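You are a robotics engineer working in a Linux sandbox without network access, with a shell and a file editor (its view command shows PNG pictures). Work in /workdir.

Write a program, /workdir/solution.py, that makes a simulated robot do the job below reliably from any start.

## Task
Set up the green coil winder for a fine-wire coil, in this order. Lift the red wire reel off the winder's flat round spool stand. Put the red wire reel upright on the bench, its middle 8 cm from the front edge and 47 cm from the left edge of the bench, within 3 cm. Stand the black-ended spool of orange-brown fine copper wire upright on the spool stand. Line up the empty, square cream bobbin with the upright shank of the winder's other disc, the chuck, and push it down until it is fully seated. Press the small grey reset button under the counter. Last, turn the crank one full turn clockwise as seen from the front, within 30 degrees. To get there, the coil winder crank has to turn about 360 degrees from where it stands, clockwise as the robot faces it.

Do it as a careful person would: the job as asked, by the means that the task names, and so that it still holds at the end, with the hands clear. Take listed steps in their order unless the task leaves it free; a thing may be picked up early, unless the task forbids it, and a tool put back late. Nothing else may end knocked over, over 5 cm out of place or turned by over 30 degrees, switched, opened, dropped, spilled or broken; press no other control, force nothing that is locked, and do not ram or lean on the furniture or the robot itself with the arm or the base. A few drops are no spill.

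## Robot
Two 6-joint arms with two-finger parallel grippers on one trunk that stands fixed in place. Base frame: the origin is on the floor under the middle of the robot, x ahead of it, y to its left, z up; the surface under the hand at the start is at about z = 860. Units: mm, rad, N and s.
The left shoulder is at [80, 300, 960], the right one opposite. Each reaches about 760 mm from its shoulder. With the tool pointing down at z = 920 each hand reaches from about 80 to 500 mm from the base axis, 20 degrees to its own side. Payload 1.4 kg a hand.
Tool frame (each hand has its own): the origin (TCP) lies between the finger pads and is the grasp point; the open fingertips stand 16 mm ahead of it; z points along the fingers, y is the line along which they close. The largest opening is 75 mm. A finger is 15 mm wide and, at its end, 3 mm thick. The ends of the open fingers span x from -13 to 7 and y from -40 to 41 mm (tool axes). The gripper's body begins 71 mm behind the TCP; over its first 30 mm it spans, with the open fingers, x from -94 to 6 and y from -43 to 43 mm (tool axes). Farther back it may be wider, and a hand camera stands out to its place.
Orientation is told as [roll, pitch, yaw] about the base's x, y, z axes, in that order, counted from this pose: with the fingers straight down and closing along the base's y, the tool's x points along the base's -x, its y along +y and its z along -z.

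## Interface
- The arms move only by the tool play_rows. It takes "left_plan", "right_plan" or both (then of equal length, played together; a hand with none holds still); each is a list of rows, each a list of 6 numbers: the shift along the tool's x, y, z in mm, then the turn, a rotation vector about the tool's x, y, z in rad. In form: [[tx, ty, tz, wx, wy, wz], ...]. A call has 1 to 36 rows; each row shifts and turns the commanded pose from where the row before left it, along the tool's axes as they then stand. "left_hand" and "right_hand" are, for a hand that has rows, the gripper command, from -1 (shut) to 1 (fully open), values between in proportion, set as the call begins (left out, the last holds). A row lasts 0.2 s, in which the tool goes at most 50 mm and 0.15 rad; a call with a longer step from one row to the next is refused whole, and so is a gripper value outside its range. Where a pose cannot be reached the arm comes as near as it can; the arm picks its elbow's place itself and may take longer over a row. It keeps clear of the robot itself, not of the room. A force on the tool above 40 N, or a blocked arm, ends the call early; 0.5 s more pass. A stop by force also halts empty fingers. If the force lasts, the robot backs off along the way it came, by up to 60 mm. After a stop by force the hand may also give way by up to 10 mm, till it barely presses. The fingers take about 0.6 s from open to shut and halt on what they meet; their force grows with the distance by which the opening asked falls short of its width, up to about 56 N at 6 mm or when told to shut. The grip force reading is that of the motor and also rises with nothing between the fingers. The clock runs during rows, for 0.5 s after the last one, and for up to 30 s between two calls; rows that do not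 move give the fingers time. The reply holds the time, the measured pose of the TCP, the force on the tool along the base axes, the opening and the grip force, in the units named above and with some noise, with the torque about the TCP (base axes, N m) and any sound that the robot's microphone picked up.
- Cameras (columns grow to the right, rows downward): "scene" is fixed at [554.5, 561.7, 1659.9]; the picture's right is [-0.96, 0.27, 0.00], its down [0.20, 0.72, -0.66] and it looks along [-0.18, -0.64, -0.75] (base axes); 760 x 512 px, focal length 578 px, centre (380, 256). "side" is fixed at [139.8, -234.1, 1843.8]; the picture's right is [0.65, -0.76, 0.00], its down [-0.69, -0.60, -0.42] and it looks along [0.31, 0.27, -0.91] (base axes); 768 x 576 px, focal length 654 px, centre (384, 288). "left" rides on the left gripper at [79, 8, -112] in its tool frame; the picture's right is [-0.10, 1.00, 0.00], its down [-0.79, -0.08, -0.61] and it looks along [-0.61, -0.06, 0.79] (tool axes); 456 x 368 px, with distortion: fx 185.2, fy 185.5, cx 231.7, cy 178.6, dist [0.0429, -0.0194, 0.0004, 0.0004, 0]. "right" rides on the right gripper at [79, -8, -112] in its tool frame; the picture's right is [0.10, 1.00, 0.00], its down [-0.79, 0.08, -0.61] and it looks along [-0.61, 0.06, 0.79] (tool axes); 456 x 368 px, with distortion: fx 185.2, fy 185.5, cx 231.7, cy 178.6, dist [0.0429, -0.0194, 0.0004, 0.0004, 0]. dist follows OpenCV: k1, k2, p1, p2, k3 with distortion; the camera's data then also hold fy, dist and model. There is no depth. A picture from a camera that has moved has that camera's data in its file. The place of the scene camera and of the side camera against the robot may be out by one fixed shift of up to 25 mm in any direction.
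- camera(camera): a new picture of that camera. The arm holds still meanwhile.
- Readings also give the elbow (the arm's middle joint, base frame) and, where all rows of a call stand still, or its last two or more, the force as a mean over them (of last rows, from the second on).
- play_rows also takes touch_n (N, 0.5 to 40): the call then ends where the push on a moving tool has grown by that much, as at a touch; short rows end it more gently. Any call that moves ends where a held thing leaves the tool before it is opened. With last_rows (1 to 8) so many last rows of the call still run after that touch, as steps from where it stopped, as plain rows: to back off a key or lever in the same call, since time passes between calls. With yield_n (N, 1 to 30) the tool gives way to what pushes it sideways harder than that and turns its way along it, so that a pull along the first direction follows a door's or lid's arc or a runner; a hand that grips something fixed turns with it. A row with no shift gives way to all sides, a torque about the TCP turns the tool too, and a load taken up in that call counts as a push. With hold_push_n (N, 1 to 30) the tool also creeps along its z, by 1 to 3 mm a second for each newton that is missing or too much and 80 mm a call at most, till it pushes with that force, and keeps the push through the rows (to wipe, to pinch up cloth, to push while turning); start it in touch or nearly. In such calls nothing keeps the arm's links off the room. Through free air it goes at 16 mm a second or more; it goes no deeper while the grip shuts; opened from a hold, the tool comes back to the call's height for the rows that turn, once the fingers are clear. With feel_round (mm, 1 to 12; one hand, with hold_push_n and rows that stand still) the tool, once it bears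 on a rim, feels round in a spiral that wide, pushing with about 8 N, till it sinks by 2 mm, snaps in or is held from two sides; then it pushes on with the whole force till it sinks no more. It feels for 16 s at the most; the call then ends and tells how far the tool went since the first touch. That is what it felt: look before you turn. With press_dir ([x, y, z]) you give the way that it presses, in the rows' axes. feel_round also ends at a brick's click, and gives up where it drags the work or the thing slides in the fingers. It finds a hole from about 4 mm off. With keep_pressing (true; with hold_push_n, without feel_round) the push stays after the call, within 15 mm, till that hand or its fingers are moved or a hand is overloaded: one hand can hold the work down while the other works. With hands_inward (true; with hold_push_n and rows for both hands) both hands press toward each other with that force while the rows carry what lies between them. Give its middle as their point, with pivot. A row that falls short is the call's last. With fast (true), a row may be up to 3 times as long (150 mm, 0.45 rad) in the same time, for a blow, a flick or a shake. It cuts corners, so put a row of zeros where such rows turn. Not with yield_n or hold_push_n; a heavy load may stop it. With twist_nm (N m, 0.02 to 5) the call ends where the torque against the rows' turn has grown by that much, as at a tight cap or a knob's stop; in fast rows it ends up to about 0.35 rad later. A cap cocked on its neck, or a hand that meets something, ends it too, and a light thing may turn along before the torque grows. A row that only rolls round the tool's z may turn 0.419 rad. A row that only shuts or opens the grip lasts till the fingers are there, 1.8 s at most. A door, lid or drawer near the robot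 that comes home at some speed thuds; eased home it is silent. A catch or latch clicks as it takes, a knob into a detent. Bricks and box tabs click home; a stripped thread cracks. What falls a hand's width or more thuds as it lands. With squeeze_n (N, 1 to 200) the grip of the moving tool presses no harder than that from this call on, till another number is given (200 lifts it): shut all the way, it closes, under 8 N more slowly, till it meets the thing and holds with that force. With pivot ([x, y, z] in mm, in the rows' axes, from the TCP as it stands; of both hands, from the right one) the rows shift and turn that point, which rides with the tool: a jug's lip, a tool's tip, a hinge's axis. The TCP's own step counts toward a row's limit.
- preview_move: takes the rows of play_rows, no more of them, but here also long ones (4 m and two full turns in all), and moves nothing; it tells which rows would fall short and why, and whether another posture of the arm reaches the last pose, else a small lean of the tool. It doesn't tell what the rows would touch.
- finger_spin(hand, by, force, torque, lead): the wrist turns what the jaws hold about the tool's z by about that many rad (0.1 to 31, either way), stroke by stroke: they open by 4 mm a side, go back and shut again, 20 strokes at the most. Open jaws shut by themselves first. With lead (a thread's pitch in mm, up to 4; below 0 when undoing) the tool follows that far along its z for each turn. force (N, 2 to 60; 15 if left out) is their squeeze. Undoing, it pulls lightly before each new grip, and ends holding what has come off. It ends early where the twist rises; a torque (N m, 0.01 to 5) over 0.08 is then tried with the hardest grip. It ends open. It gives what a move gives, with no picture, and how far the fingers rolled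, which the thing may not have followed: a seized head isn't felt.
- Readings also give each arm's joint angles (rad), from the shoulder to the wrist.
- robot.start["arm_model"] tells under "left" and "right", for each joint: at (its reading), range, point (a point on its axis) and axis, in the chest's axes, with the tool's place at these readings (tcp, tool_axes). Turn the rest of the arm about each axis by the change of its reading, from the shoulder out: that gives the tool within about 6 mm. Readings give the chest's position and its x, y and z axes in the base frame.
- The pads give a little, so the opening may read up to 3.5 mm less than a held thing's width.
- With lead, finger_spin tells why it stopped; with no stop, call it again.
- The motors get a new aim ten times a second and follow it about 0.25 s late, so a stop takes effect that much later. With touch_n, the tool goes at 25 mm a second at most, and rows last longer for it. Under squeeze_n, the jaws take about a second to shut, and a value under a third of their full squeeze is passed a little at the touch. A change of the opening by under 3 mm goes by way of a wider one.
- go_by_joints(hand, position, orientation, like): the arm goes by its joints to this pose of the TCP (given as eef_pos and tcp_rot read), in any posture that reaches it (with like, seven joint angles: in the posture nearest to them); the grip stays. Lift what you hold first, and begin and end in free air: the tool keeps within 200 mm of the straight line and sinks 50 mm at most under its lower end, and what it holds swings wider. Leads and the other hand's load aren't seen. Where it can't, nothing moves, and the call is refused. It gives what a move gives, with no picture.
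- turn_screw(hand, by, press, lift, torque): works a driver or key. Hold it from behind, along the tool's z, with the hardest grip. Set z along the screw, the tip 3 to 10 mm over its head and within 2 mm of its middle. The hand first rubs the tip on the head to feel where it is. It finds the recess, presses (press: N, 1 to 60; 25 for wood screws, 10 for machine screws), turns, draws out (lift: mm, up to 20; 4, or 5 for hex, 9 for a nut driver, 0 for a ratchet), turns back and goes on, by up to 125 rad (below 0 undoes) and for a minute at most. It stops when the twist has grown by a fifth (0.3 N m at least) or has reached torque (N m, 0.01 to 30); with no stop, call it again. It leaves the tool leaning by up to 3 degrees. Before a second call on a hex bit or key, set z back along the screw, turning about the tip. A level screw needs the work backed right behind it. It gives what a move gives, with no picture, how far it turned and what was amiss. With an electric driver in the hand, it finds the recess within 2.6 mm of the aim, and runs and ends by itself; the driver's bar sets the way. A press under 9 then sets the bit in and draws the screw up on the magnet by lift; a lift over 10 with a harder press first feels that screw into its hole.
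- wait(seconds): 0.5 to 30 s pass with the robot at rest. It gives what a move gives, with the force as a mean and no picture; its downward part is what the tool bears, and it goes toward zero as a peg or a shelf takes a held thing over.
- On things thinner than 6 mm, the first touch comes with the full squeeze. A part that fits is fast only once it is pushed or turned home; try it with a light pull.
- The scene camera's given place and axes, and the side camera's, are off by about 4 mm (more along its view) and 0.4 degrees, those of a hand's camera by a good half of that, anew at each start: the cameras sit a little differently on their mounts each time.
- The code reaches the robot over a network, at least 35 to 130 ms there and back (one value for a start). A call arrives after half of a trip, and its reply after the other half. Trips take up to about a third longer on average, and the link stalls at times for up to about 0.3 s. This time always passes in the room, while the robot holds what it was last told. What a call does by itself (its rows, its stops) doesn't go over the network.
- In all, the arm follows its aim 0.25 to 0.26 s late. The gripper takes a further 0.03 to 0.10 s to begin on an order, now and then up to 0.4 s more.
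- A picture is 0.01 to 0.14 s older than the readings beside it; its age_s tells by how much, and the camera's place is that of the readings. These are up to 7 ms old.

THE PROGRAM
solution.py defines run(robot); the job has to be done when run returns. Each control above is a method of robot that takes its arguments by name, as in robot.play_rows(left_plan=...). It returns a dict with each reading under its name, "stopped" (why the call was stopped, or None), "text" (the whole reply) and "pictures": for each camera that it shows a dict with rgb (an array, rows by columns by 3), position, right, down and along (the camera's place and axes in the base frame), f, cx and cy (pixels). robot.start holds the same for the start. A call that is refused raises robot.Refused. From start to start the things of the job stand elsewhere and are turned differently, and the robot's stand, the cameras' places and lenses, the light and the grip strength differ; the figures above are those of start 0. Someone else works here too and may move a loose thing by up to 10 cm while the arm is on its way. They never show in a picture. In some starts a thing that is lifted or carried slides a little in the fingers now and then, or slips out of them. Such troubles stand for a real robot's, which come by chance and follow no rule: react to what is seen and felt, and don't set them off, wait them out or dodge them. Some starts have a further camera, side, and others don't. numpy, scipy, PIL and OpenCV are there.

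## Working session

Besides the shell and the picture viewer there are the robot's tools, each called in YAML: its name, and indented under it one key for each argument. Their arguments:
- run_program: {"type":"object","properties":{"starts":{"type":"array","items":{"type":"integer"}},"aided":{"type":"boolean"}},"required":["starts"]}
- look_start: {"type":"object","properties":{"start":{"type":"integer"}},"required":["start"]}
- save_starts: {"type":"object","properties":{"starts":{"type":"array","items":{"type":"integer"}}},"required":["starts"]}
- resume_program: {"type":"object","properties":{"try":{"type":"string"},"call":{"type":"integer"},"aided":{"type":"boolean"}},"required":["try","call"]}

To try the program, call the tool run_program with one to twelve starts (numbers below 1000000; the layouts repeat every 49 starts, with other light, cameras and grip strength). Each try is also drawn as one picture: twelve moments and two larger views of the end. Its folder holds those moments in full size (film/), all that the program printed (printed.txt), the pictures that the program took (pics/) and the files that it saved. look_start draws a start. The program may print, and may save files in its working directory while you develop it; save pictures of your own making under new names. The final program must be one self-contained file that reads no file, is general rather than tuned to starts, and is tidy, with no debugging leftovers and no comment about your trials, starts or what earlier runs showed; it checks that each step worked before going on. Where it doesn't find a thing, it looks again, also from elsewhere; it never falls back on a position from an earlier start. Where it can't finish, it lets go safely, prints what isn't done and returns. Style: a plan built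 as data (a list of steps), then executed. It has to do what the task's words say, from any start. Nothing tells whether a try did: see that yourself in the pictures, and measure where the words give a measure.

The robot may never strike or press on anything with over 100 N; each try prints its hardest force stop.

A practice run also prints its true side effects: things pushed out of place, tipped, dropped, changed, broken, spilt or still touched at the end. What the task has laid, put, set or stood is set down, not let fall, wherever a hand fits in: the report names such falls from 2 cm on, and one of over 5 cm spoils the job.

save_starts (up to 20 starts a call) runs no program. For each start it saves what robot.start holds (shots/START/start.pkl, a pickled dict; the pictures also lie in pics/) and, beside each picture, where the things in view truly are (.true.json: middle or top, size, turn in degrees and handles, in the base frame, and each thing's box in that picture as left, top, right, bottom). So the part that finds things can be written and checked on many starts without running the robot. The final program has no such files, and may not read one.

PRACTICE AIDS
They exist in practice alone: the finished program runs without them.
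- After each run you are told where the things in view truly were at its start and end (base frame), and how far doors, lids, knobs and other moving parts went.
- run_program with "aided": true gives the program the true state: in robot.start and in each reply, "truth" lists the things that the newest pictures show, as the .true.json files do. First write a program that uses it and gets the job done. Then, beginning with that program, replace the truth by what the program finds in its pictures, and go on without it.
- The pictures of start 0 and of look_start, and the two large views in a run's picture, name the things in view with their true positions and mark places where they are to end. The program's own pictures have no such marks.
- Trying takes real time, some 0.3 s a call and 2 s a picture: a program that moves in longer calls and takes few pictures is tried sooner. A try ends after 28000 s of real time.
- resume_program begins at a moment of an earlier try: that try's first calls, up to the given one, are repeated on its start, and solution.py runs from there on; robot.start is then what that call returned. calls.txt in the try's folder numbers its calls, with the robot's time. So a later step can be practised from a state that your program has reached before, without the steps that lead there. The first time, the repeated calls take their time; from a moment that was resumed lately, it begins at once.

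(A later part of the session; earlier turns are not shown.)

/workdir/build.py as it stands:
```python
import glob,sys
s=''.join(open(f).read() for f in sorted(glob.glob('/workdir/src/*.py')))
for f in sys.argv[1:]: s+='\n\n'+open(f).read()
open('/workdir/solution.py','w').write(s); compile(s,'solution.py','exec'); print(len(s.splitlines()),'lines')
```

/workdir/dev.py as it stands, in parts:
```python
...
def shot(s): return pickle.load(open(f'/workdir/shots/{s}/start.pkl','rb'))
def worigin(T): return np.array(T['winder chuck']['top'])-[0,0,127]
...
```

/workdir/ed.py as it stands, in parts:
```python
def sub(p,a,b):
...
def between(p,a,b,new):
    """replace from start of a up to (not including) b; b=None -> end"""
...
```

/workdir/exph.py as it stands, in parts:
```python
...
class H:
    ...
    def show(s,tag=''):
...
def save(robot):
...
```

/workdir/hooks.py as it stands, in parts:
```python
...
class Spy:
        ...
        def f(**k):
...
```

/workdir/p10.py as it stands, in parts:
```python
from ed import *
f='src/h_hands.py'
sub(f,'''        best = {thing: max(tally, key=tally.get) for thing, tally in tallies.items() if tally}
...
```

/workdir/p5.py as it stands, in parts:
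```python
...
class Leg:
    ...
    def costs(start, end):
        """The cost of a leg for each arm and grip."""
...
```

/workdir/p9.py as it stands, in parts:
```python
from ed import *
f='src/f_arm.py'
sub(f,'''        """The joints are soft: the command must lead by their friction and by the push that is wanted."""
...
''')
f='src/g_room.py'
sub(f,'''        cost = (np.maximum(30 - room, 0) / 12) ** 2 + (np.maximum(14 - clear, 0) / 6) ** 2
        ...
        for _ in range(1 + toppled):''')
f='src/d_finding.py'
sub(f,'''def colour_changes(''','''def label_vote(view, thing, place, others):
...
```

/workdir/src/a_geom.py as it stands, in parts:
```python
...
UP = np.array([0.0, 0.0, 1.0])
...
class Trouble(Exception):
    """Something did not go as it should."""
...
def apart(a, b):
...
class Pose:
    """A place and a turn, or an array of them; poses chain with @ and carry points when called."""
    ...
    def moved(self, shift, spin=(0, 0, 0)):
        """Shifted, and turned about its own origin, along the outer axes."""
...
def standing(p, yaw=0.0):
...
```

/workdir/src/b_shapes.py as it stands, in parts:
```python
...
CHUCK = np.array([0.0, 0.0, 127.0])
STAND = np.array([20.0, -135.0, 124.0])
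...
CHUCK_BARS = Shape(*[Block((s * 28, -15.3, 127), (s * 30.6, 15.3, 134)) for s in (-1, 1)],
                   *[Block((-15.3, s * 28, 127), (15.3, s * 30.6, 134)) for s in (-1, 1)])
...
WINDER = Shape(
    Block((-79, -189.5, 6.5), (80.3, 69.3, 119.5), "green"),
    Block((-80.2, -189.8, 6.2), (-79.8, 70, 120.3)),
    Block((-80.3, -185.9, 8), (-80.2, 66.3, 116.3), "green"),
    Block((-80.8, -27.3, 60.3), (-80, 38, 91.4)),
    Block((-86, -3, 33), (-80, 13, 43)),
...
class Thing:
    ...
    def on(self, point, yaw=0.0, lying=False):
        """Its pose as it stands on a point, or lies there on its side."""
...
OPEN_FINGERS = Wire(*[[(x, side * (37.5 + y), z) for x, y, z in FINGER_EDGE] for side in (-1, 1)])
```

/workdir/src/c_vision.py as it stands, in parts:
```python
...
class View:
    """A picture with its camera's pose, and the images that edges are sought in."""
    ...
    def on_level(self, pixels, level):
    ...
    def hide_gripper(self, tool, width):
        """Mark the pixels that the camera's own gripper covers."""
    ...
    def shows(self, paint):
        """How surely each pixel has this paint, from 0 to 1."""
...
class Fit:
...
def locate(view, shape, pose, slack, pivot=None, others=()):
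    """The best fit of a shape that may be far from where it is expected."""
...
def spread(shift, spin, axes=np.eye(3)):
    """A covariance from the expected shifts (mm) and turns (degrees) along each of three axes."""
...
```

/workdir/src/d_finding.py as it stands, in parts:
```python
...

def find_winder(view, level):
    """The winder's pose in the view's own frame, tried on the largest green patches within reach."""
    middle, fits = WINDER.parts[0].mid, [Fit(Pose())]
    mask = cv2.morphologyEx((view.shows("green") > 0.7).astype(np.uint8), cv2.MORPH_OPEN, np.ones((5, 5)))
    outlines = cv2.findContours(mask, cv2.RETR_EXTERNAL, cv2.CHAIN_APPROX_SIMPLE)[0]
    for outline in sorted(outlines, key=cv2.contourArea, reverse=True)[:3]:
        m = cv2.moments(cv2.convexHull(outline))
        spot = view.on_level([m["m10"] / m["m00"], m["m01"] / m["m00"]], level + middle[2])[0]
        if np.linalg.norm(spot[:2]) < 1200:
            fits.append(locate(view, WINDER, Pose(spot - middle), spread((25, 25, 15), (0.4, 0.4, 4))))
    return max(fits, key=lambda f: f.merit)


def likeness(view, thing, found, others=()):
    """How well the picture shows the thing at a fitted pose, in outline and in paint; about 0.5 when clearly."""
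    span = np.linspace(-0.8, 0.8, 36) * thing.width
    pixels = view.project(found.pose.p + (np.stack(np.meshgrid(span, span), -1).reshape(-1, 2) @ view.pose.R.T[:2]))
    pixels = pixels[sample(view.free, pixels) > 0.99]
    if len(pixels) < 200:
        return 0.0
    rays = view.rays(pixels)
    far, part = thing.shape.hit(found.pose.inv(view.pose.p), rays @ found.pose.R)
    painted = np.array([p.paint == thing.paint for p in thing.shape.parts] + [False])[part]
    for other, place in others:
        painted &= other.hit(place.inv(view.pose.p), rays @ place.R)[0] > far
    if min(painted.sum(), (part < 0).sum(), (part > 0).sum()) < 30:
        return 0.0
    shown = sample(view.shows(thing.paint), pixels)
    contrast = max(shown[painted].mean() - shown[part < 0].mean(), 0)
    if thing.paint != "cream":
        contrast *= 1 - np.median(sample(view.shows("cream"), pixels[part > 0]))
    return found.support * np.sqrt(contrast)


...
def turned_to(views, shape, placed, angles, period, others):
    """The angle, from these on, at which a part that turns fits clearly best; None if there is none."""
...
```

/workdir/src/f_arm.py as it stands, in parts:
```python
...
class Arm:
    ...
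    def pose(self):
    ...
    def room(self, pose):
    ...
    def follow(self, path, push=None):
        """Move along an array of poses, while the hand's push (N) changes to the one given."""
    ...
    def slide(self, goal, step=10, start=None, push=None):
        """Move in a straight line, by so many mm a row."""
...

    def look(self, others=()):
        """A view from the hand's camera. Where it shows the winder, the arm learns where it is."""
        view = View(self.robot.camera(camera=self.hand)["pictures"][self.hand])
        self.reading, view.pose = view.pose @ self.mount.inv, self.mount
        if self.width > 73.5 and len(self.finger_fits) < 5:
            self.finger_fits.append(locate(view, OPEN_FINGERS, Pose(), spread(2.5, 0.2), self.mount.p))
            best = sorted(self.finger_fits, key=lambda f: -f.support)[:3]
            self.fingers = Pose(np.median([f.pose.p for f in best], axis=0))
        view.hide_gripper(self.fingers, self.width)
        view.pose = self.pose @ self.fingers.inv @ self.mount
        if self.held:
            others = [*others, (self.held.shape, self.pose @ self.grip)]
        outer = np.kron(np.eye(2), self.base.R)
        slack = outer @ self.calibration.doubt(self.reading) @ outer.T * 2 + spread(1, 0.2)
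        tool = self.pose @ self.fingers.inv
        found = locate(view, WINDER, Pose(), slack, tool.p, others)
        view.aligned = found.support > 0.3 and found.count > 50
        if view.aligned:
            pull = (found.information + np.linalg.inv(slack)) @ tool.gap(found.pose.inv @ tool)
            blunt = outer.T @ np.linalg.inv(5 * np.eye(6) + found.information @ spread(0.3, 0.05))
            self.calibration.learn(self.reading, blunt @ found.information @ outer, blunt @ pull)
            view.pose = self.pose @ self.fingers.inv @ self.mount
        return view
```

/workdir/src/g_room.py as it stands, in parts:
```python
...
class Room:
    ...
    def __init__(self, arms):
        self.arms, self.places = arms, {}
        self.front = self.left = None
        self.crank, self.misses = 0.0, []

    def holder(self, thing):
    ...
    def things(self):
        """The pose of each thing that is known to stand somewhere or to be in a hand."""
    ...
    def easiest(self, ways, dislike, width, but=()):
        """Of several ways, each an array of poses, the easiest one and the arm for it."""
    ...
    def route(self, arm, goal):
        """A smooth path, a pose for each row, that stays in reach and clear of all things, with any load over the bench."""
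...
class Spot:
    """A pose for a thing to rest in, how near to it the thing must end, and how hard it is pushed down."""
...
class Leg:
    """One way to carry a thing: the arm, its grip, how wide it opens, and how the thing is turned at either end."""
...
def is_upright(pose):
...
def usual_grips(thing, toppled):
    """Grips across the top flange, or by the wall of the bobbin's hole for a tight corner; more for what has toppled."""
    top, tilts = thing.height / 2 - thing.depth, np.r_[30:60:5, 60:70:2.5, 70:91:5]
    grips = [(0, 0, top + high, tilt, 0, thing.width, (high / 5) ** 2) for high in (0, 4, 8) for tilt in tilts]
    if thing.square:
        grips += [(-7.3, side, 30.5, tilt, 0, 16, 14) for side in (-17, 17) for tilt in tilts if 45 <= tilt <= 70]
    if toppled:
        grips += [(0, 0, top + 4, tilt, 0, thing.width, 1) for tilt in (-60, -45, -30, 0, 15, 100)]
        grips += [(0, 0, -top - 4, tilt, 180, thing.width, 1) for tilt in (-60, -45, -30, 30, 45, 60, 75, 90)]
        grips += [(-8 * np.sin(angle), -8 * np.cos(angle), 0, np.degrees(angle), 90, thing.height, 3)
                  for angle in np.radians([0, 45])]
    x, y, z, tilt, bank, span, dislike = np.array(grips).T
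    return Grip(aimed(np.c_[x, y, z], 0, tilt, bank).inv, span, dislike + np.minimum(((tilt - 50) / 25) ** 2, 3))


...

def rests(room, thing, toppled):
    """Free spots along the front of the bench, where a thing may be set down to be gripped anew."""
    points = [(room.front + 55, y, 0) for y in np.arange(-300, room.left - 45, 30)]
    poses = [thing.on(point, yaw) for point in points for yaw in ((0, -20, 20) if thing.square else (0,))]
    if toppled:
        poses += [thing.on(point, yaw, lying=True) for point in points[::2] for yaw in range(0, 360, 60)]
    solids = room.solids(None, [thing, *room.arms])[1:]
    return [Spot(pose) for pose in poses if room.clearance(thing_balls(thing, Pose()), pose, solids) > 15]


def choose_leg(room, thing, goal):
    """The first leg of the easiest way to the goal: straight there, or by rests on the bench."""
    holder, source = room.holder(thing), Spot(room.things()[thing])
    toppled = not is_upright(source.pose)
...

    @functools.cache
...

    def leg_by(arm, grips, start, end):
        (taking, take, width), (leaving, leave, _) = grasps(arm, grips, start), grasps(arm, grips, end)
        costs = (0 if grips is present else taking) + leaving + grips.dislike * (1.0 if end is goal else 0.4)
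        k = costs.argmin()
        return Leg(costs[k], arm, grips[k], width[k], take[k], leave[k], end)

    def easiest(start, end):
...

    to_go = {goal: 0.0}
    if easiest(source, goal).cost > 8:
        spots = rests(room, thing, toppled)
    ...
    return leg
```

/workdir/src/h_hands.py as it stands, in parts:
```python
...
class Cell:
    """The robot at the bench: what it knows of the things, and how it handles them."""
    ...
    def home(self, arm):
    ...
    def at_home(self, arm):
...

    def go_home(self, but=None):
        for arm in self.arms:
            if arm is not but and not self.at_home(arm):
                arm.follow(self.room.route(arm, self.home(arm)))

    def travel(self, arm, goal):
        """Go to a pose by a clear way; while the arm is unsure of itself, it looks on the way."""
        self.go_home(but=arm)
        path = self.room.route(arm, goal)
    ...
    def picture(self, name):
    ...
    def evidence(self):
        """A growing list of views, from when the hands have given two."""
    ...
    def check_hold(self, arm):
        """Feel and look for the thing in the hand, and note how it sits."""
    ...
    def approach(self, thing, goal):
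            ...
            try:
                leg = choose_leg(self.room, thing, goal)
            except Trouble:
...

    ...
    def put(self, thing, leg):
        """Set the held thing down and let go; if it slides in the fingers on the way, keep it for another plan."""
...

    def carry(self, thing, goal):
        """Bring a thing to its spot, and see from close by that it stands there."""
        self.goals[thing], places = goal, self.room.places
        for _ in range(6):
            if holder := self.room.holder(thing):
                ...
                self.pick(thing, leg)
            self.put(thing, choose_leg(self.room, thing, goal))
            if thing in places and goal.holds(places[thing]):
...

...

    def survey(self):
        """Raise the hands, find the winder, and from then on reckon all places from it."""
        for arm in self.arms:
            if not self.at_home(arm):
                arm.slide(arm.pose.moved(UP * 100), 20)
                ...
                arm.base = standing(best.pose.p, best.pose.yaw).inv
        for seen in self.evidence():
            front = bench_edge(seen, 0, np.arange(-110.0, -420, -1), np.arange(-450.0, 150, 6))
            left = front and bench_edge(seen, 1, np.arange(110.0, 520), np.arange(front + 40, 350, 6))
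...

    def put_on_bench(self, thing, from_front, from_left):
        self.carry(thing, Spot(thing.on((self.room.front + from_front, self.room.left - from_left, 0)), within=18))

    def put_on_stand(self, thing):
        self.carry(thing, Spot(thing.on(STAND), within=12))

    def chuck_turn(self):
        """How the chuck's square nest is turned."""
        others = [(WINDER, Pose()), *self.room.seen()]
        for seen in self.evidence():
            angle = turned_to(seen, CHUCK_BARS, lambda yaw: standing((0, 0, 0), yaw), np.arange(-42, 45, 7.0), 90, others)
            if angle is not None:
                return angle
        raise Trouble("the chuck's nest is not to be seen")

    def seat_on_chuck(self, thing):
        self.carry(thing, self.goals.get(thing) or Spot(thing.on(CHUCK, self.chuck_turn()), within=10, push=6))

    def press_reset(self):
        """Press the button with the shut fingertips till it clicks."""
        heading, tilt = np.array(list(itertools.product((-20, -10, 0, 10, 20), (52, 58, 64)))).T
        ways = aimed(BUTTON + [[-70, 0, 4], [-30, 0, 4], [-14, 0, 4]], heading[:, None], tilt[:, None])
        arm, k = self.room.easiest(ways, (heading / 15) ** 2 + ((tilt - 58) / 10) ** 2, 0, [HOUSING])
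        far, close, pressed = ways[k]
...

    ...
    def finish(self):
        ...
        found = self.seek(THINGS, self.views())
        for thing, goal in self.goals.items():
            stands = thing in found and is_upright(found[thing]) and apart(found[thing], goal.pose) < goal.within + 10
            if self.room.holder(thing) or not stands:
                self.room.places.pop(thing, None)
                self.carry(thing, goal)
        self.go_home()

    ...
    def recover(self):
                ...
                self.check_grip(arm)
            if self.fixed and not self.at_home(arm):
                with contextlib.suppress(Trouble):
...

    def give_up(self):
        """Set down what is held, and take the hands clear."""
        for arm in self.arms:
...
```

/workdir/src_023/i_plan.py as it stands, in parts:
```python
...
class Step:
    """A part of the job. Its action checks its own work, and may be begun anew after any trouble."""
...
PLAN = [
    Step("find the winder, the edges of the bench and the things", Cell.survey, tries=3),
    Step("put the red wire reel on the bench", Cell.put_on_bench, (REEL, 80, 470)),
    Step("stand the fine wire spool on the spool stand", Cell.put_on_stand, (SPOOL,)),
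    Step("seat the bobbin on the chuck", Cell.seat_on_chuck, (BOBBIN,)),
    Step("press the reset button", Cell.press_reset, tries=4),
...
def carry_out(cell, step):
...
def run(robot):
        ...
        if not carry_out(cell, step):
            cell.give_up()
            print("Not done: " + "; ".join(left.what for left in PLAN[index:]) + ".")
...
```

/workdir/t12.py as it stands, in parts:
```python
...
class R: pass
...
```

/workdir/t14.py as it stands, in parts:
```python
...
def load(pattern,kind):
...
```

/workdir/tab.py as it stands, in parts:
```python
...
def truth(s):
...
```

```bash
cd /workdir && cat hooks.py drop.py lg.sh ctx.sh ed.py t12.py t12m.py; ls runs | tail -20; df -h /workdir | tail -1; nproc
```

```text
import pickle,time,warnings
warnings.simplefilter('ignore')
np.set_printoptions(precision=1,suppress=True,linewidth=200)
LOGF=open('log.txt','w')
def log(*a): print(*a,file=LOGF,flush=True)
class Spy:
    def __init__(s,r): s.r=r;s.start=r.start;s.Refused=r.Refused;s.last=r.start;s.pics=0;s.truth=None;s.cmd={h:Pose(r.start[h+'_eef_pos'],Rotation.from_euler('xyz',r.start[h+'_tcp_rot']).as_matrix()@DOWN) for h in('left','right')}
    def __getattr__(s,n):
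        def f(**k):
            x=getattr(s.r,n)(**k)
            for h in s.cmd:
                for row in k.get(h+'_plan',[]): s.cmd[h]=s.cmd[h]@Pose(row[:3],turn(row[3:]))
            if n!='camera':
                s.last=x
                for key in x:
                    if 'sound' in key or 'reach' in key or 'heard' in key: log('NOTE',key,x[key])
            else: s.pics+=1;s.truth=x.get('truth')
            return x
        return f
NAMES={REEL:'insulated wire reel',SPOOL:'fine copper wire spool',BOBBIN:'coil bobbin'}
G={}
def aim_of(P):
    h,b,t=Rotation.from_matrix(P.R@DOWN).as_euler('ZXY',degrees=True);return np.r_[P.p,h,-t,b]
def lean(P): return np.degrees(np.arccos(np.clip(P.R[2,2],-1,1)))
def fmt(P): return np.array2string(aim_of(P),precision=1)
def tfmt(P): return f'{P.p} yaw {P.yaw:.1f} lean {lean(P):.1f}'
def wrap(cls,name,before=None,after=None):
    f=getattr(cls,name) if cls else globals()[name]
    def g(*a,**k):
        if before: before(*a,**k)
        r=f(*a,**k)
        if after: after(r,*a,**k)
        return r
    if cls: setattr(cls,name,g)
    else: globals()[name]=g
def state(a):
    l=G['robot'].last;h=a.hand
    return f"t{l['time_s']} F{np.array(l[h+'_ft_force'])} w{a.width} g{l[h+'_grip_force']}"
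def _fol(r,a,path,*x,**k):
    g=path[-1].gap(a.pose);log(f"  {a.hand[0]} go {len(path.p)} to {fmt(path[-1])} miss {g[:3]} {np.degrees(g[3:])} {state(a)}", G['robot'].last.get('sound','') )
wrap(Arm,'follow',after=_fol)
wrap(Arm,'open_to',after=lambda r,a,w,**k:log(f'  {a.hand[0]} open_to {w:.0f} {state(a)}'))
def _lb(a,*x): G['before']=a.pose;G['n']=G.get('n',0)
def _la(v,a,*x):
    g=G['before'].gap(a.pose);log(f"  {a.hand[0]} look#{G['robot'].pics} aligned {v.aligned} fix {g[:3]} {np.degrees(g[3:])} doubt {a.doubt(a.pose):.1f}")
wrap(Arm,'look',_lb,_la)
def true_of(thing):
    for t in G['robot'].truth or []:
        if t['name']==NAMES[thing]: return f"TRUE mid {np.array(t['centre'])-G['O']} yaw {t['yaw']} tilt {t.get('tilt')}"
    return ''
wrap(None,'locate',after=lambda r,*a,**k:G.__setitem__('fit',r))
wrap(None,'likeness',after=lambda r,*a,**k:G.__setitem__('like',r))
VIEWS=[]
def tru(name):
    for t in G['robot'].truth or []:
        if t['name']==name: return t
def pack(v): return (v.rgb.astype(np.uint8),v.free>0,v.pose.p,v.pose.R,v.focal,v.centre,v.lens)
def keep(kind,v,**k): VIEWS.append(dict(kind=kind,view=pack(v),pic=G['robot'].pics,O=G.get('O'),truth=G['robot'].truth,places=[(t.name,p.p,p.R) for t,p in G['cell'].room.places.items()],**k))
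wrap(Cell,'__init__',after=lambda r,c,*a:G.__setitem__('cell',c))
wrap(Cell,'track',before=lambda c,v,th,pl,sl,*x:(G.__setitem__('like',0),keep('track',v,name=th.name,p=pl.p,R=pl.R,slack=sl,held=bool(c.room.holder(th)))))
wrap(Cell,'track',after=lambda r,c,v,th,pl,*a:log(f"    track {th.name} sup {G['fit'].support:.2f} n {G['fit'].count} like {G['like']:.2f}",r and f"{tfmt(r)} moved {r.p-pl.p}",true_of(th)))
wrap(Cell,'seek',after=lambda r,c,*a,**k:[log('seek',th.name,tfmt(p),true_of(th)) for th,p in r.items()])
wrap(None,'recognise',after=lambda r,v,th,*a:r[0]>.2 and log(f"    search#{G['robot'].pics} {th.name} {r[0]:.2f} {tfmt(r[1])}"))
wrap(None,'bench_edge',after=lambda r,vs,ax,*a:(log('EDGE',r,len(vs)),ax and r and [keep('survey',v) for v in vs]))
wrap(None,'turned_to',before=lambda v,sh,pl,an,*a:keep('crank' if sh is CRANK else 'chuck',v[-1],angles=an),after=lambda r,v,sh,*a:log('    crank' if sh is CRANK else '    CHUCK',r and round(r,1),'TRUE',(tru('coil winder crank') or {}).get('now')))
wrap(None,'choose_leg',after=lambda l,room,th,goal:log(f'LEG {th.name} {l.arm.hand} cost {l.cost:.1f} hand {fmt(l.grip.pose.inv)} grasp {fmt(l.grasp(room.things()[th]))} leave {fmt(Pose(l.goal.pose.p,l.leave)@l.grip.pose.inv)} to {tfmt(l.goal.pose)}'))
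wrap(None,'carry_out',before=lambda c,s:log('STEP',s.what))
wrap(Trouble,'__init__',before=lambda t,m:log('TROUBLE',m))
def begin(robot):
    robot=G['robot']=Spy(robot)
    for t in robot.start.get('truth',[]):
        if t['name']=='winder chuck': G['O']=np.array(t['top'])-[0,0,127]
    return robot
_run=run
def run(robot):
    t0=time.process_time()
    try: _run(begin(robot))
    finally: pickle.dump(VIEWS,open('views.pkl','wb'));log('CPU',time.process_time()-t0)
wrap(None,'choose_stroke',after=lambda r,*a:log(f'STROKE {r[0][0]:.0f}-{r[0][-1]:.0f} bank {r[1][0]:.0f}'))
wrap(Arm,'regain',after=lambda r,a:log('REGAIN',a.reading.gap(a.command)[:3]))
def _dump(room,th,goal):
    pickle.dump(dict(arms=[(a.calibration.mean,a.calibration.covariance,a.calibration.angles,a.base.p,a.base.R,a.fingers.p,a.reading.p,a.reading.R) for a in room.arms],places=[(t.name,p.p,p.R) for t,p in room.places.items()],start={k:v for k,v in G['robot'].start.items() if k!='truth'}),open(f'leg_{th.name[:4]}.pkl','wb'))
wrap(None,'choose_leg',before=lambda room,th,goal:th in room.places and _dump(room,th,goal))
import os
SEED=int(os.getcwd().split('start')[-1].split('_')[0].split('/')[0])
DICE=np.random.default_rng(SEED)
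DROPS={t:1 for t in THINGS}
_travel=Cell.travel
def _drop_travel(c,arm,goal):
    if arm.held and DROPS[arm.held]:
        DROPS[arm.held]-=1
        c.go_home(but=arm);path=c.room.route(arm,goal);k=int(DICE.integers(2,len(path.p)))
        arm.follow(path[:k]);log('FORCED DROP at',(arm.pose@arm.grip).p)
        w=arm.width
        arm.open_to(75);arm.open_to(0)
        raise Trouble('forced drop')
    _travel(c,arm,goal)
Cell.travel=_drop_travel
PLAN[4:6]=[]
#!/bin/bash
# short log: lg.sh RUN [regex]
grep -E "${2:-STEP|TROUBLE|LEG|EDGE|seek|track|crank|ZERO|NOTE|CPU}" /workdir/runs/$1/log.txt | sed -E 's/ +/ /g; s/\[ /[/g; s/red wire //; s/fine wire //; s/ t[0-9.]* F/ F/; s/aligned //' | cut -c1-${3:-170}
#!/bin/bash
# ctx.sh RUN before after [regex] [max]: context of troubles
./lg.sh $1 "STEP|TROUBLE|LEG|seek|track|crank|NOTE| go |open_to|STROKE" 175 | sed -E 's/\] \[[-0-9. ]*\] F\[[-0-9. ]*\]/]/; s/ like [0-9.]*//; s/the (left|right) arm was stopped: //; s/; the commanded.*//' | grep -B${2:-4} -A${3:-3} -m${5:-3} -E "${4:-TROUBLE}"
def sub(p,a,b):
    p='/workdir/'+p;s=open(p).read();assert s.count(a)==1,(p,a,s.count(a));open(p,'w').write(s.replace(a,b))
def between(p,a,b,new):
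    """replace from start of a up to (not including) b; b=None -> end"""
    p='/workdir/'+p;s=open(p).read();assert s.count(a)==1,(p,a,s.count(a));i=s.index(a);j=len(s) if b is None else s.index(b,i+1);open(p,'w').write(s[:i]+new+s[j:])
from dev import *
import warnings;warnings.simplefilter('ignore')
N={'insulated wire reel':REEL,'fine copper wire spool':SPOOL,'coil bobbin':BOBBIN}
class R: pass
def aim_of(P):
    h,b,t=Rotation.from_matrix(P.R@DOWN).as_euler('ZXY',degrees=True);return np.r_[P.p,h,-t,b]
def world(s):
    r=R();r.start=shot(s);T=truth(s);O=worigin(T);arms=[Arm(r,h) for h in('left','right')]
    for a in arms: a.base=Pose(-O)
    room=Room(arms);room.front,room.left=-210,220
    for n,th in N.items():
        t=T[n];room.places[th]=th.on(np.array(t['centre'])*[1,1,0]+[0,0,t['foot_top_z'][0]]-O,t['yaw'])
    return room,O
GOALS={REEL:Spot(REEL.on((-130,-250,0))),SPOOL:Spot(SPOOL.on(STAND)),BOBBIN:Spot(BOBBIN.on(CHUCK))}
def chain(room,th,goal):
    line=''
    for k in range(4):
        try: l=choose_leg(room,th,goal)
        except Trouble as e: line+=' FAIL';break
        a,b=aim_of(l.grasp(room.places[th])),aim_of(Pose(l.goal.pose.p,l.leave)@l.grip.pose.inv)
        line+=f' {l.arm.hand[0]}{l.grip.span:.0f}c{l.cost:.0f}:{a[3]:.0f}/{a[4]:.0f}/{a[5]:.0f}>{b[3]:.0f}/{b[4]:.0f}/{b[5]:.0f}';room.places[th]=l.goal.pose
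        if l.goal is goal: break
        line+=f'@{l.goal.pose.p[1]:.0f}'+'L'*(not is_upright(l.goal.pose))
    else: line+=' LOOP'
    room.places[th]=goal.pose
    return line
from t12 import *
for s in range(int(sys.argv[1]),49,2):
    room,O=world(s);line=f'{s:2d}';t0=time.time()
    for th,goal in GOALS.items(): line+=' |'+chain(room,th,goal)
    print(line,f'{time.time()-t0:.0f}s',flush=True)
021_start88
022_start85
023_start100
023_start102
023_start104
023_start105
023_start106
023_start108
023_start110
023_start111
023_start3
023_start85
024_start112
024_start113
024_start114
024_start115
025_start112
025_start113
025_start116
025_start118
/dev/vda        252G  4.4G   77G   6% /
2
```

```bash
cd /workdir && cp -r src src_025 && cat t14.py dev.py t45.py | head -90; grep -n "find_winder" t*.py | head; ls runs/*/views.pkl | wc -l
```

```text
from dev import *
TH={t.name:t for t in (REEL,SPOOL,BOBBIN)}
def unpack(t):
    rgb,free,p,R,focal,centre,lens=t
    v=View(dict(rgb=rgb,right=R[:,0],down=R[:,1],along=R[:,2],position=p,f=focal[0],fy=focal[1],cx=centre[0]+.5,cy=centre[1]+.5,dist=lens));v.free=free.astype(np.float32);return v
def load(pattern,kind):
    for f in sorted(glob.glob(f'/workdir/runs/{pattern}/views.pkl')):
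        for d in pickle.load(open(f,'rb')):
            if isinstance(d,dict) and d['kind']==kind: d['run']=f.split('/')[-2];d['v']=unpack(d['view']);yield d
def crop(v,th,pose,sc=4,draw=True,half=62,img=None):
    c=v.project(pose.p);im=big((v.rgb if img is None else img).astype(np.uint8),sc)
    if draw: dots(im,v.project(visible_edges(v,th.shape,pose,[(WINDER,Pose())])[0]),(255,0,0),sc,1.2)
    x,y=np.clip(c,half,[456-half,368-half]).astype(int);return im[(y-half)*sc:(y+half)*sc,(x-half)*sc:(x+half)*sc][::-1,::-1]
import pickle,glob,os,sys,time
for _f in sorted(glob.glob('/workdir/src/*.py')): exec(compile(open(_f).read(),_f,'exec'),globals())
from tab import truth
from mont import mont
np.set_printoptions(precision=2,suppress=True,linewidth=200)
def shot(s): return pickle.load(open(f'/workdir/shots/{s}/start.pkl','rb'))
def worigin(T): return np.array(T['winder chuck']['top'])-[0,0,127]
def dots(im,uv,col=(255,255,0),sc=1,r=1):
    for u in (np.asarray(uv)+.5)*sc-.5:
        if np.isfinite(u).all() and abs(u).max()<1e4: cv2.circle(im,(int(u[0]*16),int(u[1]*16)),int(r*16),col,-1,cv2.LINE_AA,4)
    return im
def big(rgb,sc): return cv2.resize(rgb,None,fx=sc,fy=sc,interpolation=cv2.INTER_CUBIC)
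def toolpose(rd,h): return Pose(rd[h+'_eef_pos'],Rotation.from_euler('xyz',rd[h+'_tcp_rot']).as_matrix()@DOWN)
from dev import *
def fw(view, level, lean):
    middle, fits = WINDER.parts[0].mid, [Fit(Pose())]
    mask = cv2.morphologyEx((view.shows("green") > 0.7).astype(np.uint8), cv2.MORPH_OPEN, np.ones((5, 5)))
    outlines = cv2.findContours(mask, cv2.RETR_EXTERNAL, cv2.CHAIN_APPROX_SIMPLE)[0]
    for outline in sorted(outlines, key=cv2.contourArea, reverse=True)[:3]:
        m = cv2.moments(cv2.convexHull(outline))
        spot = view.on_level([m["m10"] / m["m00"], m["m01"] / m["m00"]], level + middle[2])[0]
        if np.linalg.norm(spot[:2]) < 1200:
            fits.append(locate(view, WINDER, Pose(spot - middle), spread((35, 35, 15), (lean, lean, 4))))
    return max(fits, key=lambda f: f.merit)
out=[]
for s in range(int(sys.argv[1]),24,2):
    st=shot(s);O=worigin(truth(s));line=f'{s}'
    for c in('left','right'):
        v=View(st['pictures'][c]);v.hide_gripper(toolpose(st,c),75);f=fw(v,860,3)
        line+=f' | {f.support:.2f} {f.count} {(f.pose.p-O).round()} {f.pose.yaw:.0f}'
    print(line)
t17.py:8:        if (s,c) not in W: f=find_winder(v,860);W[s,c]=(f.pose.p,f.pose.R,f.support)
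t29.py:8:            v=View(st['pictures'][n]);f=find_winder(v,860)
t31.py:8:            v=View(st['pictures'][n]);f=find_winder(v,860)
t44.py:13:            v=View(st['pictures'][c]);f=find_winder(v,860);v.pose=f.pose.inv@v.pose
t9.py:9:            v=View(st['pictures'][c]);f=find_winder(v,860);v.pose=f.pose.inv@v.pose
44
```

```bash
cd /workdir && cat > t46.py <<'E'
from t14 import *
def fw(view, level, lean):
    middle, fits = WINDER.parts[0].mid, [Fit(Pose())]
    mask = cv2.morphologyEx((view.shows("green") > 0.7).astype(np.uint8), cv2.MORPH_OPEN, np.ones((5, 5)))
    outlines = cv2.findContours(mask, cv2.RETR_EXTERNAL, cv2.CHAIN_APPROX_SIMPLE)[0]
    for outline in sorted(outlines, key=cv2.contourArea, reverse=True)[:3]:
        m = cv2.moments(cv2.convexHull(outline))
        spot = view.on_level([m["m10"] / m["m00"], m["m01"] / m["m00"]], level + middle[2])[0]
        if np.linalg.norm(spot[:2]) < 1200:
            P=Pose(spot - middle)
            fits.append(locate(view, WINDER, P, spread((35, 35, 25), (lean, lean, 4)),pivot=spot))
    return max(fits, key=lambda f: f.merit)
rng=np.random.default_rng(0);ims=[]
for d in load('02[345]*','survey'):
    v=d['v']
    if v.rgb.shape[1]!=456 or d['O'] is None: continue
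    O=d['O'];v.pose=(Pose(O)@v.pose).moved(rng.normal(size=3)*8,np.radians(rng.normal(size=3)*2.5))
    t0=time.time();f=fw(v,860,3)
    spin=np.cross(f.pose.R[:,2],UP);P=Pose(v.pose.p).moved(0,spin)@Pose(-v.pose.p)@f.pose
    print(d['run'],v.pose.p.round(),f'{f.support:.2f} {f.count} {(P.p-O).round()} {P.yaw:.0f} lean {np.degrees(np.linalg.norm(spin)):.1f} {time.time()-t0:.1f}s')
    ims.append(v.rgb.astype(np.uint8)[::-1,::-1])
from PIL import Image
Image.fromarray(np.vstack([np.hstack(ims[i:i+4]) for i in (0,4,8)])).save('v/home.png')
E
python t46.py
```

```text
023_start100 [ 149.  421. 1092.] 0.54 148 [9. 4. 3.] 1 lean 1.1 0.4s
023_start100 [ 162. -409. 1069.] 0.45 118 [  7.   7. -16.] 0 lean 3.5 0.9s
023_start102 [ 131.  408. 1066.] 0.51 146 [-23.  -9. -12.] -1 lean 2.3 0.9s
023_start102 [ 154. -411. 1077.] 0.55 131 [-5. 15. -2.] 1 lean 3.9 0.8s
023_start104 [ 164.  413. 1072.] 0.55 166 [11.  5. -7.] 0 lean 2.7 0.8s
023_start104 [ 147. -422. 1077.] 0.48 131 [-14.   8.   5.] 1 lean 1.2 0.4s
023_start105 [ 146.  420. 1088.] 0.60 162 [19. 29. -6.] 3 lean 4.0 0.8s
023_start105 [ 166. -413. 1074.] 0.39 89 [-43.  35.  -6.] 1 lean 1.9 0.8s
023_start106 [ 162.  424. 1079.] 0.58 178 [22. 23. -4.] 1 lean 3.2 0.8s
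023_start106 [ 144. -413. 1079.] 0.54 119 [  5.  -6. -11.] -2 lean 4.8 0.9s
023_start108 [ 153.  411. 1096.] 0.54 214 [ -4. -16.  18.] -0 lean 1.4 0.5s
023_start108 [ 164. -416. 1076.] 0.34 74 [-47. -57.   9.] 1 lean 4.0 0.6s
023_start110 [ 156.  413. 1097.] 0.42 92 [ 73. -22.   0.] 6 lean 3.5 0.4s
023_start110 [ 154. -400. 1088.] 0.49 158 [24. -4.  6.] -3 lean 2.1 0.4s
023_start111 [ 134.  424. 1093.] 0.58 172 [17. 37.  8.] 4 lean 3.6 0.4s
023_start111 [ 148. -415. 1076.] 0.44 112 [-29.  32. -19.] 3 lean 1.5 1.3s
023_start3 [ 157.  413. 1067.] 0.62 180 [  7.  20. -19.] 3 lean 3.3 1.0s
023_start3 [ 159. -423. 1072.] 0.55 48 [-68. -82.  32.] 3 lean 4.1 1.1s
023_start3 [ 351.  591. 1051.] 0.63 268 [-16.   6.  -6.] 0 lean 0.6 0.5s
023_start85 [ 156.  410. 1089.] 0.56 109 [27. 16. -6.] 3 lean 1.2 0.8s
023_start85 [ 159. -404. 1085.] 0.51 176 [17. -9. -7.] -2 lean 3.1 0.4s
024_start112 [ 144.  414. 1072.] 0.52 165 [-6.  4. -4.] 1 lean 3.4 0.8s
024_start112 [ 160. -410. 1068.] 0.44 121 [-24.  31.   3.] 3 lean 4.1 1.2s
024_start113 [ 135.  422. 1084.] 0.57 112 [-7. 12. -0.] 1 lean 1.3 0.4s
024_start113 [ 157. -416. 1059.] 0.53 185 [-17.  17. -18.] 3 lean 2.2 0.4s
024_start114 [ 148.  404. 1078.] 0.54 172 [-21. -31.  -4.] -4 lean 0.9 0.4s
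024_start114 [ 159. -438. 1075.] 0.21 64 [ -58. -116.   34.] -4 lean 6.2 0.4s
024_start115 [ 151.  403. 1084.] 0.58 164 [-26. -31.   9.] -4 lean 0.6 0.8s
024_start115 [ 171. -410. 1083.] 0.46 136 [ 3. 15. -6.] 1 lean 1.0 0.4s
025_start112 [ 160.  412. 1065.] 0.53 165 [  2.  -6. -10.] -0 lean 5.5 0.8s
025_start112 [ 155. -427. 1073.] 0.46 128 [-13.   0.   8.] 1 lean 1.0 0.8s
025_start113 [ 150.  423. 1083.] 0.38 70 [ 34. -88.  -4.] -9 lean 1.8 0.5s
025_start113 [ 164. -414. 1068.] 0.39 138 [54.  3. 30.] -2 lean 3.0 0.4s
025_start116 [ 148.  419. 1073.] 0.54 117 [13. 16. -5.] 1 lean 4.1 0.4s
025_start116 [ 162. -416. 1080.] 0.49 179 [-13.  26.  10.] 3 lean 4.1 0.4s
025_start118 [ 153.  428. 1071.] 0.63 181 [  8.  29. -10.] 1 lean 1.7 0.4s
025_start118 [ 156. -424. 1070.] 0.40 101 [96. 21.  4.] 2 lean 6.6 0.7s
```

```bash
cd /workdir && cat > /tmp/e.py <<'E'
from ed import *
# winder search
between('src/d_finding.py','def find_winder(view, level):','def likeness(','''def find_winder(view, level, lean):
    """The winder's pose as the view has it, tried on the largest green patches within reach; None if it does not show."""
    middle, fits = WINDER.parts[0].mid, [Fit(Pose())]
    mask = cv2.morphologyEx((view.shows("green") > 0.7).astype(np.uint8), cv2.MORPH_OPEN, np.ones((5, 5)))
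    outlines = cv2.findContours(mask, cv2.RETR_EXTERNAL, cv2.CHAIN_APPROX_SIMPLE)[0]
    for outline in sorted(outlines, key=cv2.contourArea, reverse=True)[:3]:
        m = cv2.moments(cv2.convexHull(outline))
        spot = view.on_level([m["m10"] / m["m00"], m["m01"] / m["m00"]], level + middle[2])[0]
        if np.linalg.norm(spot[:2]) < 1200:
            fits.append(locate(view, WINDER, Pose(spot - middle), spread((30, 30, 18), (lean, lean, 4)), spot))
    best = max(fits, key=lambda f: f.merit)
    return best.pose if best.support > 0.48 and best.count > 80 else None


''')
between('src/f_arm.py','    def look(self, others=()):','        if self.held:\n            others','''    def view(self):
        """A view from the hand's camera. The first ones also tell how the fingers stand before it."""
        view = View(self.robot.camera(camera=self.hand)["pictures"][self.hand])
        self.reading, view.pose = view.pose @ self.mount.inv, self.mount
        if self.width > 73.5 and len(self.finger_fits) < 5:
            self.finger_fits.append(locate(view, OPEN_FINGERS, Pose(), spread(2.5, 0.2), self.mount.p))
            best = sorted(self.finger_fits, key=lambda f: -f.support)[:3]
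            self.fingers = Pose(np.median([f.pose.p for f in best], axis=0))
        view.hide_gripper(self.fingers, self.width)
        view.pose = self.pose @ self.fingers.inv @ self.mount
        return view

    def look(self, others=()):
        """A view from which the arm learns where it is, if the winder shows in it."""
        view = self.view()
''')
between('src/h_hands.py','    def survey(self):','        for seen in self.evidence():\n            front','''    def winder_by_hand(self):
        """The winder's pose as a hand sees it from home, turning this way and that."""
        for heading, arm in itertools.product((0, 25, -25), self.arms):
            arm.slide(self.home(arm).moved(0, np.radians(heading) * UP), 20)
            view = arm.view()
            if place := find_winder(view, self.level, 3):
                return Pose(view.pose.p).moved(0, np.cross(place.R[:, 2], UP)) @ Pose(-view.pose.p) @ place
        raise Trouble("the coil winder is not to be seen")

    def take_bearings(self):
        """Raise the hands, find the winder, and from then on reckon all places from it."""
        for arm in self.arms:
            if not self.at_home(arm):
                arm.slide(arm.pose.moved(UP * 100), 20)
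                arm.slide(self.home(arm), 30)
        views = {name: self.picture(name) for name in ("scene", "side") if name in self.robot.start["pictures"]}
        places = {name: place for name, view in views.items() if (place := find_winder(view, self.level, 0.4))}
        self.fixed = {name: place.inv @ views[name].pose for name, place in places.items()}
        place = next(iter(places.values()), None) or self.winder_by_hand()
        for arm in self.arms:
            arm.base = standing(place.p, place.yaw).inv

    def survey(self):
        """Find the bench's front and left edges, and the things."""
''')
# goals as aims
sub('src/h_hands.py','''    def carry(self, thing, goal):
        """Bring a thing to its spot, and see from close by that it stands there."""
        self.goals[thing], places = goal, self.room.places
''','''    def set_aside(self, thing):
        """Set a held thing down at any free spot of the bench."""
        for _ in range(3):
            if holder := self.room.holder(thing):
                self.check_hold(holder)
                self.put(thing, choose_leg(self.room, thing, rests(self.room, thing, True)))
        if self.room.holder(thing):
            raise Trouble(f"the {thing.name} cannot be set down")

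    def carry(self, thing, aim):
        """Bring a thing to the spot that aim gives, and see from close by that it stands there."""
        goal, places = aim(), self.room.places
        self.goals[thing] = goal, aim
''')
sub('src/h_hands.py','self.put(thing, choose_leg(self.room, thing, goal))','self.put(thing, choose_leg(self.room, thing, [goal]))')
sub('src/h_hands.py','leg = choose_leg(self.room, thing, goal)','leg = choose_leg(self.room, thing, [goal])')
between('src/h_hands.py','    def put_on_bench(','    def press_reset(','''    def put_on_bench(self, thing, from_front, from_left):
        point = self.room.front + from_front, self.room.left - from_left, 0
        self.carry(thing, lambda: Spot(thing.on(point), within=18))

    def put_on_stand(self, thing):
        self.carry(thing, lambda: Spot(thing.on(STAND), within=12))

    def chuck_turn(self):
        """How the chuck's square nest is turned; as last seen if it is covered by now."""
        for seen in self.evidence():
            others = [(WINDER, Pose()), *self.room.seen()]
            angle = turned_to(seen, CHUCK_BARS, lambda yaw: standing((0, 0, 0), yaw), np.arange(-42, 45, 7.0), 90, others)
            if angle is not None:
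                self.room.chuck = angle
                break
        if self.room.chuck is None:
            raise Trouble("the chuck's nest is not to be seen")
        return self.room.chuck

    def seat_on_chuck(self, thing):
        self.carry(thing, lambda: Spot(thing.on(CHUCK, self.chuck_turn()), within=10, push=6))

''')
sub('src/g_room.py','self.front = self.left = None','self.front = self.left = self.chuck = None')
sub('src/h_hands.py','''        for thing, goal in self.goals.items():''','''        for thing, (goal, aim) in self.goals.items():''')
sub('src/h_hands.py','''            if self.room.holder(thing) or not stands:
                self.room.places.pop(thing, None)
                self.carry(thing, goal)
''','''            if not stands:
                self.room.places.pop(thing, None)
                self.carry(thing, aim)
''')
sub('src/h_hands.py','''    def go_home(self, but=None):
        for arm in self.arms:
            if arm is not but and not self.at_home(arm):
                arm.follow(self.room.route(arm, self.home(arm)))
''','''    def go_home(self, but=None):
        """Take the hands out of the way, empty."""
        for arm in self.arms:
            if arm is not but and arm.held:
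                self.set_aside(arm.held)
            if arm is not but and not self.at_home(arm):
                arm.follow(self.room.route(arm, self.home(arm)))
''')
sub('src/h_hands.py','if self.fixed and not self.at_home(arm):','if not self.at_home(arm):')
between('src/h_hands.py','\n    def give_up(self):',None,'')
between('src/g_room.py','def choose_leg(room, thing, goal):','    holder, source','''def choose_leg(room, thing, goals):
    """The first leg of the easiest way to any of the goals: straight there, or by rests on the bench."""
''')
sub('src/g_room.py','''grips.dislike * (1.0 if end is goal else 0.4)
        k = costs.argmin()
        return Leg(costs[k], arm,''','''grips.dislike * (1.0 if end in goals else 0.4)
        k = costs.argmin()
        return Leg(costs[k] + apart(start.pose, end.pose) / 400, arm,''')
sub('src/g_room.py','''    to_go = {goal: 0.0}
    if easiest(source, goal).cost > 8:''','''    to_go = dict.fromkeys(goals, 0.0)
    if all(easiest(source, goal).cost > 8.5 for goal in goals):''')
sub('src/i_plan.py','''    Step("find the winder, the edges of the bench and the things", Cell.survey, tries=3),
''','''    Step("find the coil winder", Cell.take_bearings, tries=3),
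    Step("find the edges of the bench and the things", Cell.survey, tries=3),
''')
sub('src/i_plan.py','''tries=3),
]
''','''tries=3),
]
GIVE_UP = Step("let go and take the hands clear", Cell.go_home, tries=3)
''')
sub('src/i_plan.py','cell.give_up()','carry_out(cell, GIVE_UP)')
sub('t12.py','choose_leg(room,th,goal)','choose_leg(room,th,[goal])')
E
python /tmp/e.py 2>&1 || (cp /tmp/e.py e_tmp.py && python e_tmp.py; rm e_tmp.py); cat src/i_plan.py | tail -32
```

```text
PLAN = [
    Step("find the coil winder", Cell.take_bearings, tries=3),
    Step("find the edges of the bench and the things", Cell.survey, tries=3),
    Step("put the red wire reel on the bench", Cell.put_on_bench, (REEL, 80, 470)),
    Step("stand the fine wire spool on the spool stand", Cell.put_on_stand, (SPOOL,)),
    Step("seat the bobbin on the chuck", Cell.seat_on_chuck, (BOBBIN,)),
    Step("press the reset button", Cell.press_reset, tries=4),
    Step("turn the crank one full turn clockwise", Cell.turn_crank, (360,)),
    Step("take the hands clear and see that all still holds", Cell.finish, tries=3),
]
GIVE_UP = Step("let go and take the hands clear", Cell.go_home, tries=3)


def carry_out(cell, step):
    for _ in range(step.tries):
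        try:
            step.action(cell, *step.arguments)
            return True
        except Trouble as trouble:
            print(f"Trouble: {trouble}.")
            cell.recover()
    return False


def run(robot):
    cell = Cell(robot)
    for index, step in enumerate(PLAN):
        if not carry_out(cell, step):
            carry_out(cell, GIVE_UP)
            print("Not done: " + "; ".join(left.what for left in PLAN[index:]) + ".")
            return
    print("The winder is set up.")
```

```bash
cd /workdir && cat > /tmp/e.py <<'E'
from ed import *
sub('src/g_room.py','def rests(room, thing, toppled):','def rests(room, thing):')
sub('src/g_room.py','''    if toppled:
        poses +=''','''    if not is_upright(room.things()[thing]):
        poses +=''')
sub('src/g_room.py','rests(room, thing, toppled)','rests(room, thing)')
sub('src/h_hands.py','rests(self.room, thing, True)','rests(self.room, thing)')
E
python /tmp/e.py
cat > t47.py <<'E'
from dev import *
S=[]
for f in sorted(glob.glob('/workdir/shots/*/start.pkl'),key=lambda f:int(f.split('/')[-2]))[int(sys.argv[1])::2]:
    s=int(f.split('/')[-2]);st=shot(s);O=worigin(truth(s));line=f'{s}'
    for c in('scene','side'):
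        if c not in st['pictures']: continue
        F=[];_l=locate
        def locate(*a,**k): F.append(_l(*a,**k));return F[-1]
        p=find_winder(View(st['pictures'][c]),860,0.4);locate=_l
        b=max(F,key=lambda f:f.merit) if F else Fit(Pose())
        line+=f' | {c[:2]} {b.support:.2f} {b.count} '+(f'{(p.p-O).round()} {p.yaw:.1f}' if p else 'NONE')
    print(line,flush=True)
E
(python t47.py 0 > o0.txt & python t47.py 1 > o1.txt; wait); sort -n o0.txt o1.txt
```

```text
0 | sc 0.00 0 [ 3.  4. 14.] 0.5 | si 0.00 0 [2. 9. 7.] 0.0
1 | sc 0.00 0 [-2. -9.  1.] -0.3 | si 0.00 0 [-2. -2.  4.] -0.1
2 | sc 0.00 0 [-16.  -1.  11.] 0.4 | si 0.00 0 [-12.   9.  12.] -0.1
3 | sc 0.00 0 [ 7.  7. 16.] 0.6 | si 0.00 0 [ 2.  3. 13.] -0.4
4 | sc 0.00 0 [-17.  13.   4.] -0.0 | si 0.00 0 [-9. 11. 11.] 0.3
5 | sc 0.00 0 [-6. 14.  6.] 0.5 | si 0.00 0 NONE
6 | sc 0.00 0 [ 6. -7.  4.] -0.4 | si 0.00 0 [11. -1. 11.] 0.5
7 | sc 0.00 0 [-5. 15. 12.] -0.1 | si 0.00 0 [-8.  7. 17.] -0.2
8 | sc 0.00 0 [13.  2.  5.] 0.2 | si 0.00 0 [ 4.  2. 13.] -0.3
9 | sc 0.00 0 [-7.  3.  4.] 0.3 | si 0.00 0 [-9. -0.  4.] -0.1
10 | sc 0.00 0 [-9.  2. 13.] 0.3 | si 0.00 0 [-8. -4. 11.] 0.5
11 | sc 0.00 0 [-7.  3. 13.] -0.1 | si 0.00 0 [-12.   8.   7.] 0.2
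12 | sc 0.00 0 [13.  4.  8.] 0.2 | si 0.00 0 [ 7. -0. 13.] -0.1
13 | sc 0.00 0 [1. 6. 3.] 0.6 | si 0.00 0 [-8. -5.  7.] 0.1
14 | sc 0.00 0 [-1. -3.  6.] 0.1 | si 0.00 0 [ 1. -9. 17.] -0.1
15 | sc 0.00 0 [4. 0. 9.] -0.0 | si 0.00 0 [ 4.  2. 11.] -0.2
16 | sc 0.00 0 [  4. -20.  -2.] -0.1 | si 0.00 0 [ 12. -15.  11.] -0.5
17 | sc 0.00 0 [0. 7. 7.] -0.2 | si 0.00 0 [13. -0.  8.] -0.2
18 | sc 0.00 0 [ 2. -3. 11.] 0.3 | si 0.00 0 [ 1. -8. 10.] 0.0
19 | sc 0.00 0 [-7. -2.  8.] 0.7 | si 0.00 0 [ 7. -5.  6.] -0.3
20 | sc 0.00 0 [-6. -5. 11.] 0.2 | si 0.00 0 [-5.  7.  8.] -0.1
21 | sc 0.00 0 [  7. -15.   8.] 0.1 | si 0.00 0 [ 2. -9. 12.] -0.4
22 | sc 0.00 0 [ 1. -6.  3.] 0.2 | si 0.00 0 [ 4. -9. 11.] -0.0
23 | sc 0.00 0 [18.  3.  7.] -0.2 | si 0.00 0 NONE
24 | sc 0.00 0 [-4. -1.  8.] 0.2 | si 0.00 0 NONE
25 | sc 0.00 0 [-6.  3.  4.] -0.2 | si 0.00 0 NONE
26 | sc 0.00 0 [ -1. -10.  14.] 0.3 | si 0.00 0 [ 6. -0. 10.] 0.0
27 | sc 0.00 0 [ 6. -1.  7.] 0.2 | si 0.00 0 [ 4. -7. 11.] 0.3
28 | sc 0.00 0 [-9. -4.  8.] 0.1 | si 0.00 0 [-6.  5.  6.] 0.3
29 | sc 0.00 0 [-10.   1.  20.] 0.4 | si 0.00 0 [-7.  2.  3.] 0.0
30 | sc 0.00 0 [-10. -15.   4.] -0.2 | si 0.00 0 [  3. -10.   6.] 0.0
31 | sc 0.00 0 [-11.  -3.   6.] 0.3 | si 0.00 0 [-3. -7.  9.] -0.1
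32 | sc 0.00 0 [ 2.  1. 11.] 0.1 | si 0.00 0 [ 3. -0.  5.] -0.1
33 | sc 0.00 0 [ 9. -6. 16.] 0.1 | si 0.00 0 [10. -3. 10.] -0.1
34 | sc 0.00 0 [13. -6. 17.] -0.1 | si 0.00 0 [12.  3. 10.] 0.3
35 | sc 0.00 0 [  4. -14.  14.] 0.1 | si 0.00 0 [  4. -12.  15.] 0.0
36 | sc 0.00 0 [-7.  9.  8.] -0.7 | si 0.00 0 [-13.  -3.   9.] -0.1
37 | sc 0.00 0 [ 3. 27.  4.] 0.4 | si 0.00 0 [ 2. 11.  8.] -0.1
38 | sc 0.00 0 [ 10. -10.   6.] -0.2 | si 0.00 0 [ 12. -16.  12.] -0.3
39 | sc 0.00 0 [ 3. -8.  6.] 0.0 | si 0.00 0 [-6.  4.  1.] -0.1
40 | sc 0.00 0 [-1. -3.  9.] -0.4 | si 0.00 0 [ 12. -10.   1.] -0.0
41 | sc 0.00 0 [-2. -3. 10.] 0.4 | si 0.00 0 [  1. -11.  14.] 0.3
42 | sc 0.00 0 [-5.  5. -2.] 0.1 | si 0.00 0 [-2. -0.  3.] -0.1
43 | sc 0.00 0 [12.  4. 15.] 0.1 | si 0.00 0 NONE
44 | sc 0.00 0 [11. -2.  4.] -0.5 | si 0.00 0 [ 8. 10.  9.] 0.1
45 | sc 0.00 0 [-10.  -6.  10.] 0.3 | si 0.00 0 [-2. -3. 10.] 0.0
46 | sc 0.00 0 [-7. -6. 17.] -0.2 | si 0.00 0 [-8. -2.  7.] 0.1
47 | sc 0.00 0 [ 5. 11.  5.] 0.3 | si 0.00 0 [ 3.  9. 10.] -0.1
48 | sc 0.00 0 [ 2. 12.  3.] 0.5 | si 0.00 0 [-1.  4. 12.] 0.2
```

```bash
cd /workdir
(python t12m.py 0 > o0.txt & python t12m.py 1 > o1.txt; wait); sort -n o0.txt o1.txt | grep -cE "FAIL|LOOP"; sort -n o0.txt o1.txt | grep "@" | cut -c1-200; python build.py hooks.py
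```

```text
0
 3 | l59c4:23/70/0>-8/70/0 | l64c3:10/75/0>-0/75/0 | l50c2:2/60/0>20/60/0@120 l50c3:20/75/0>-0/75/0 3s
1742 lines
```

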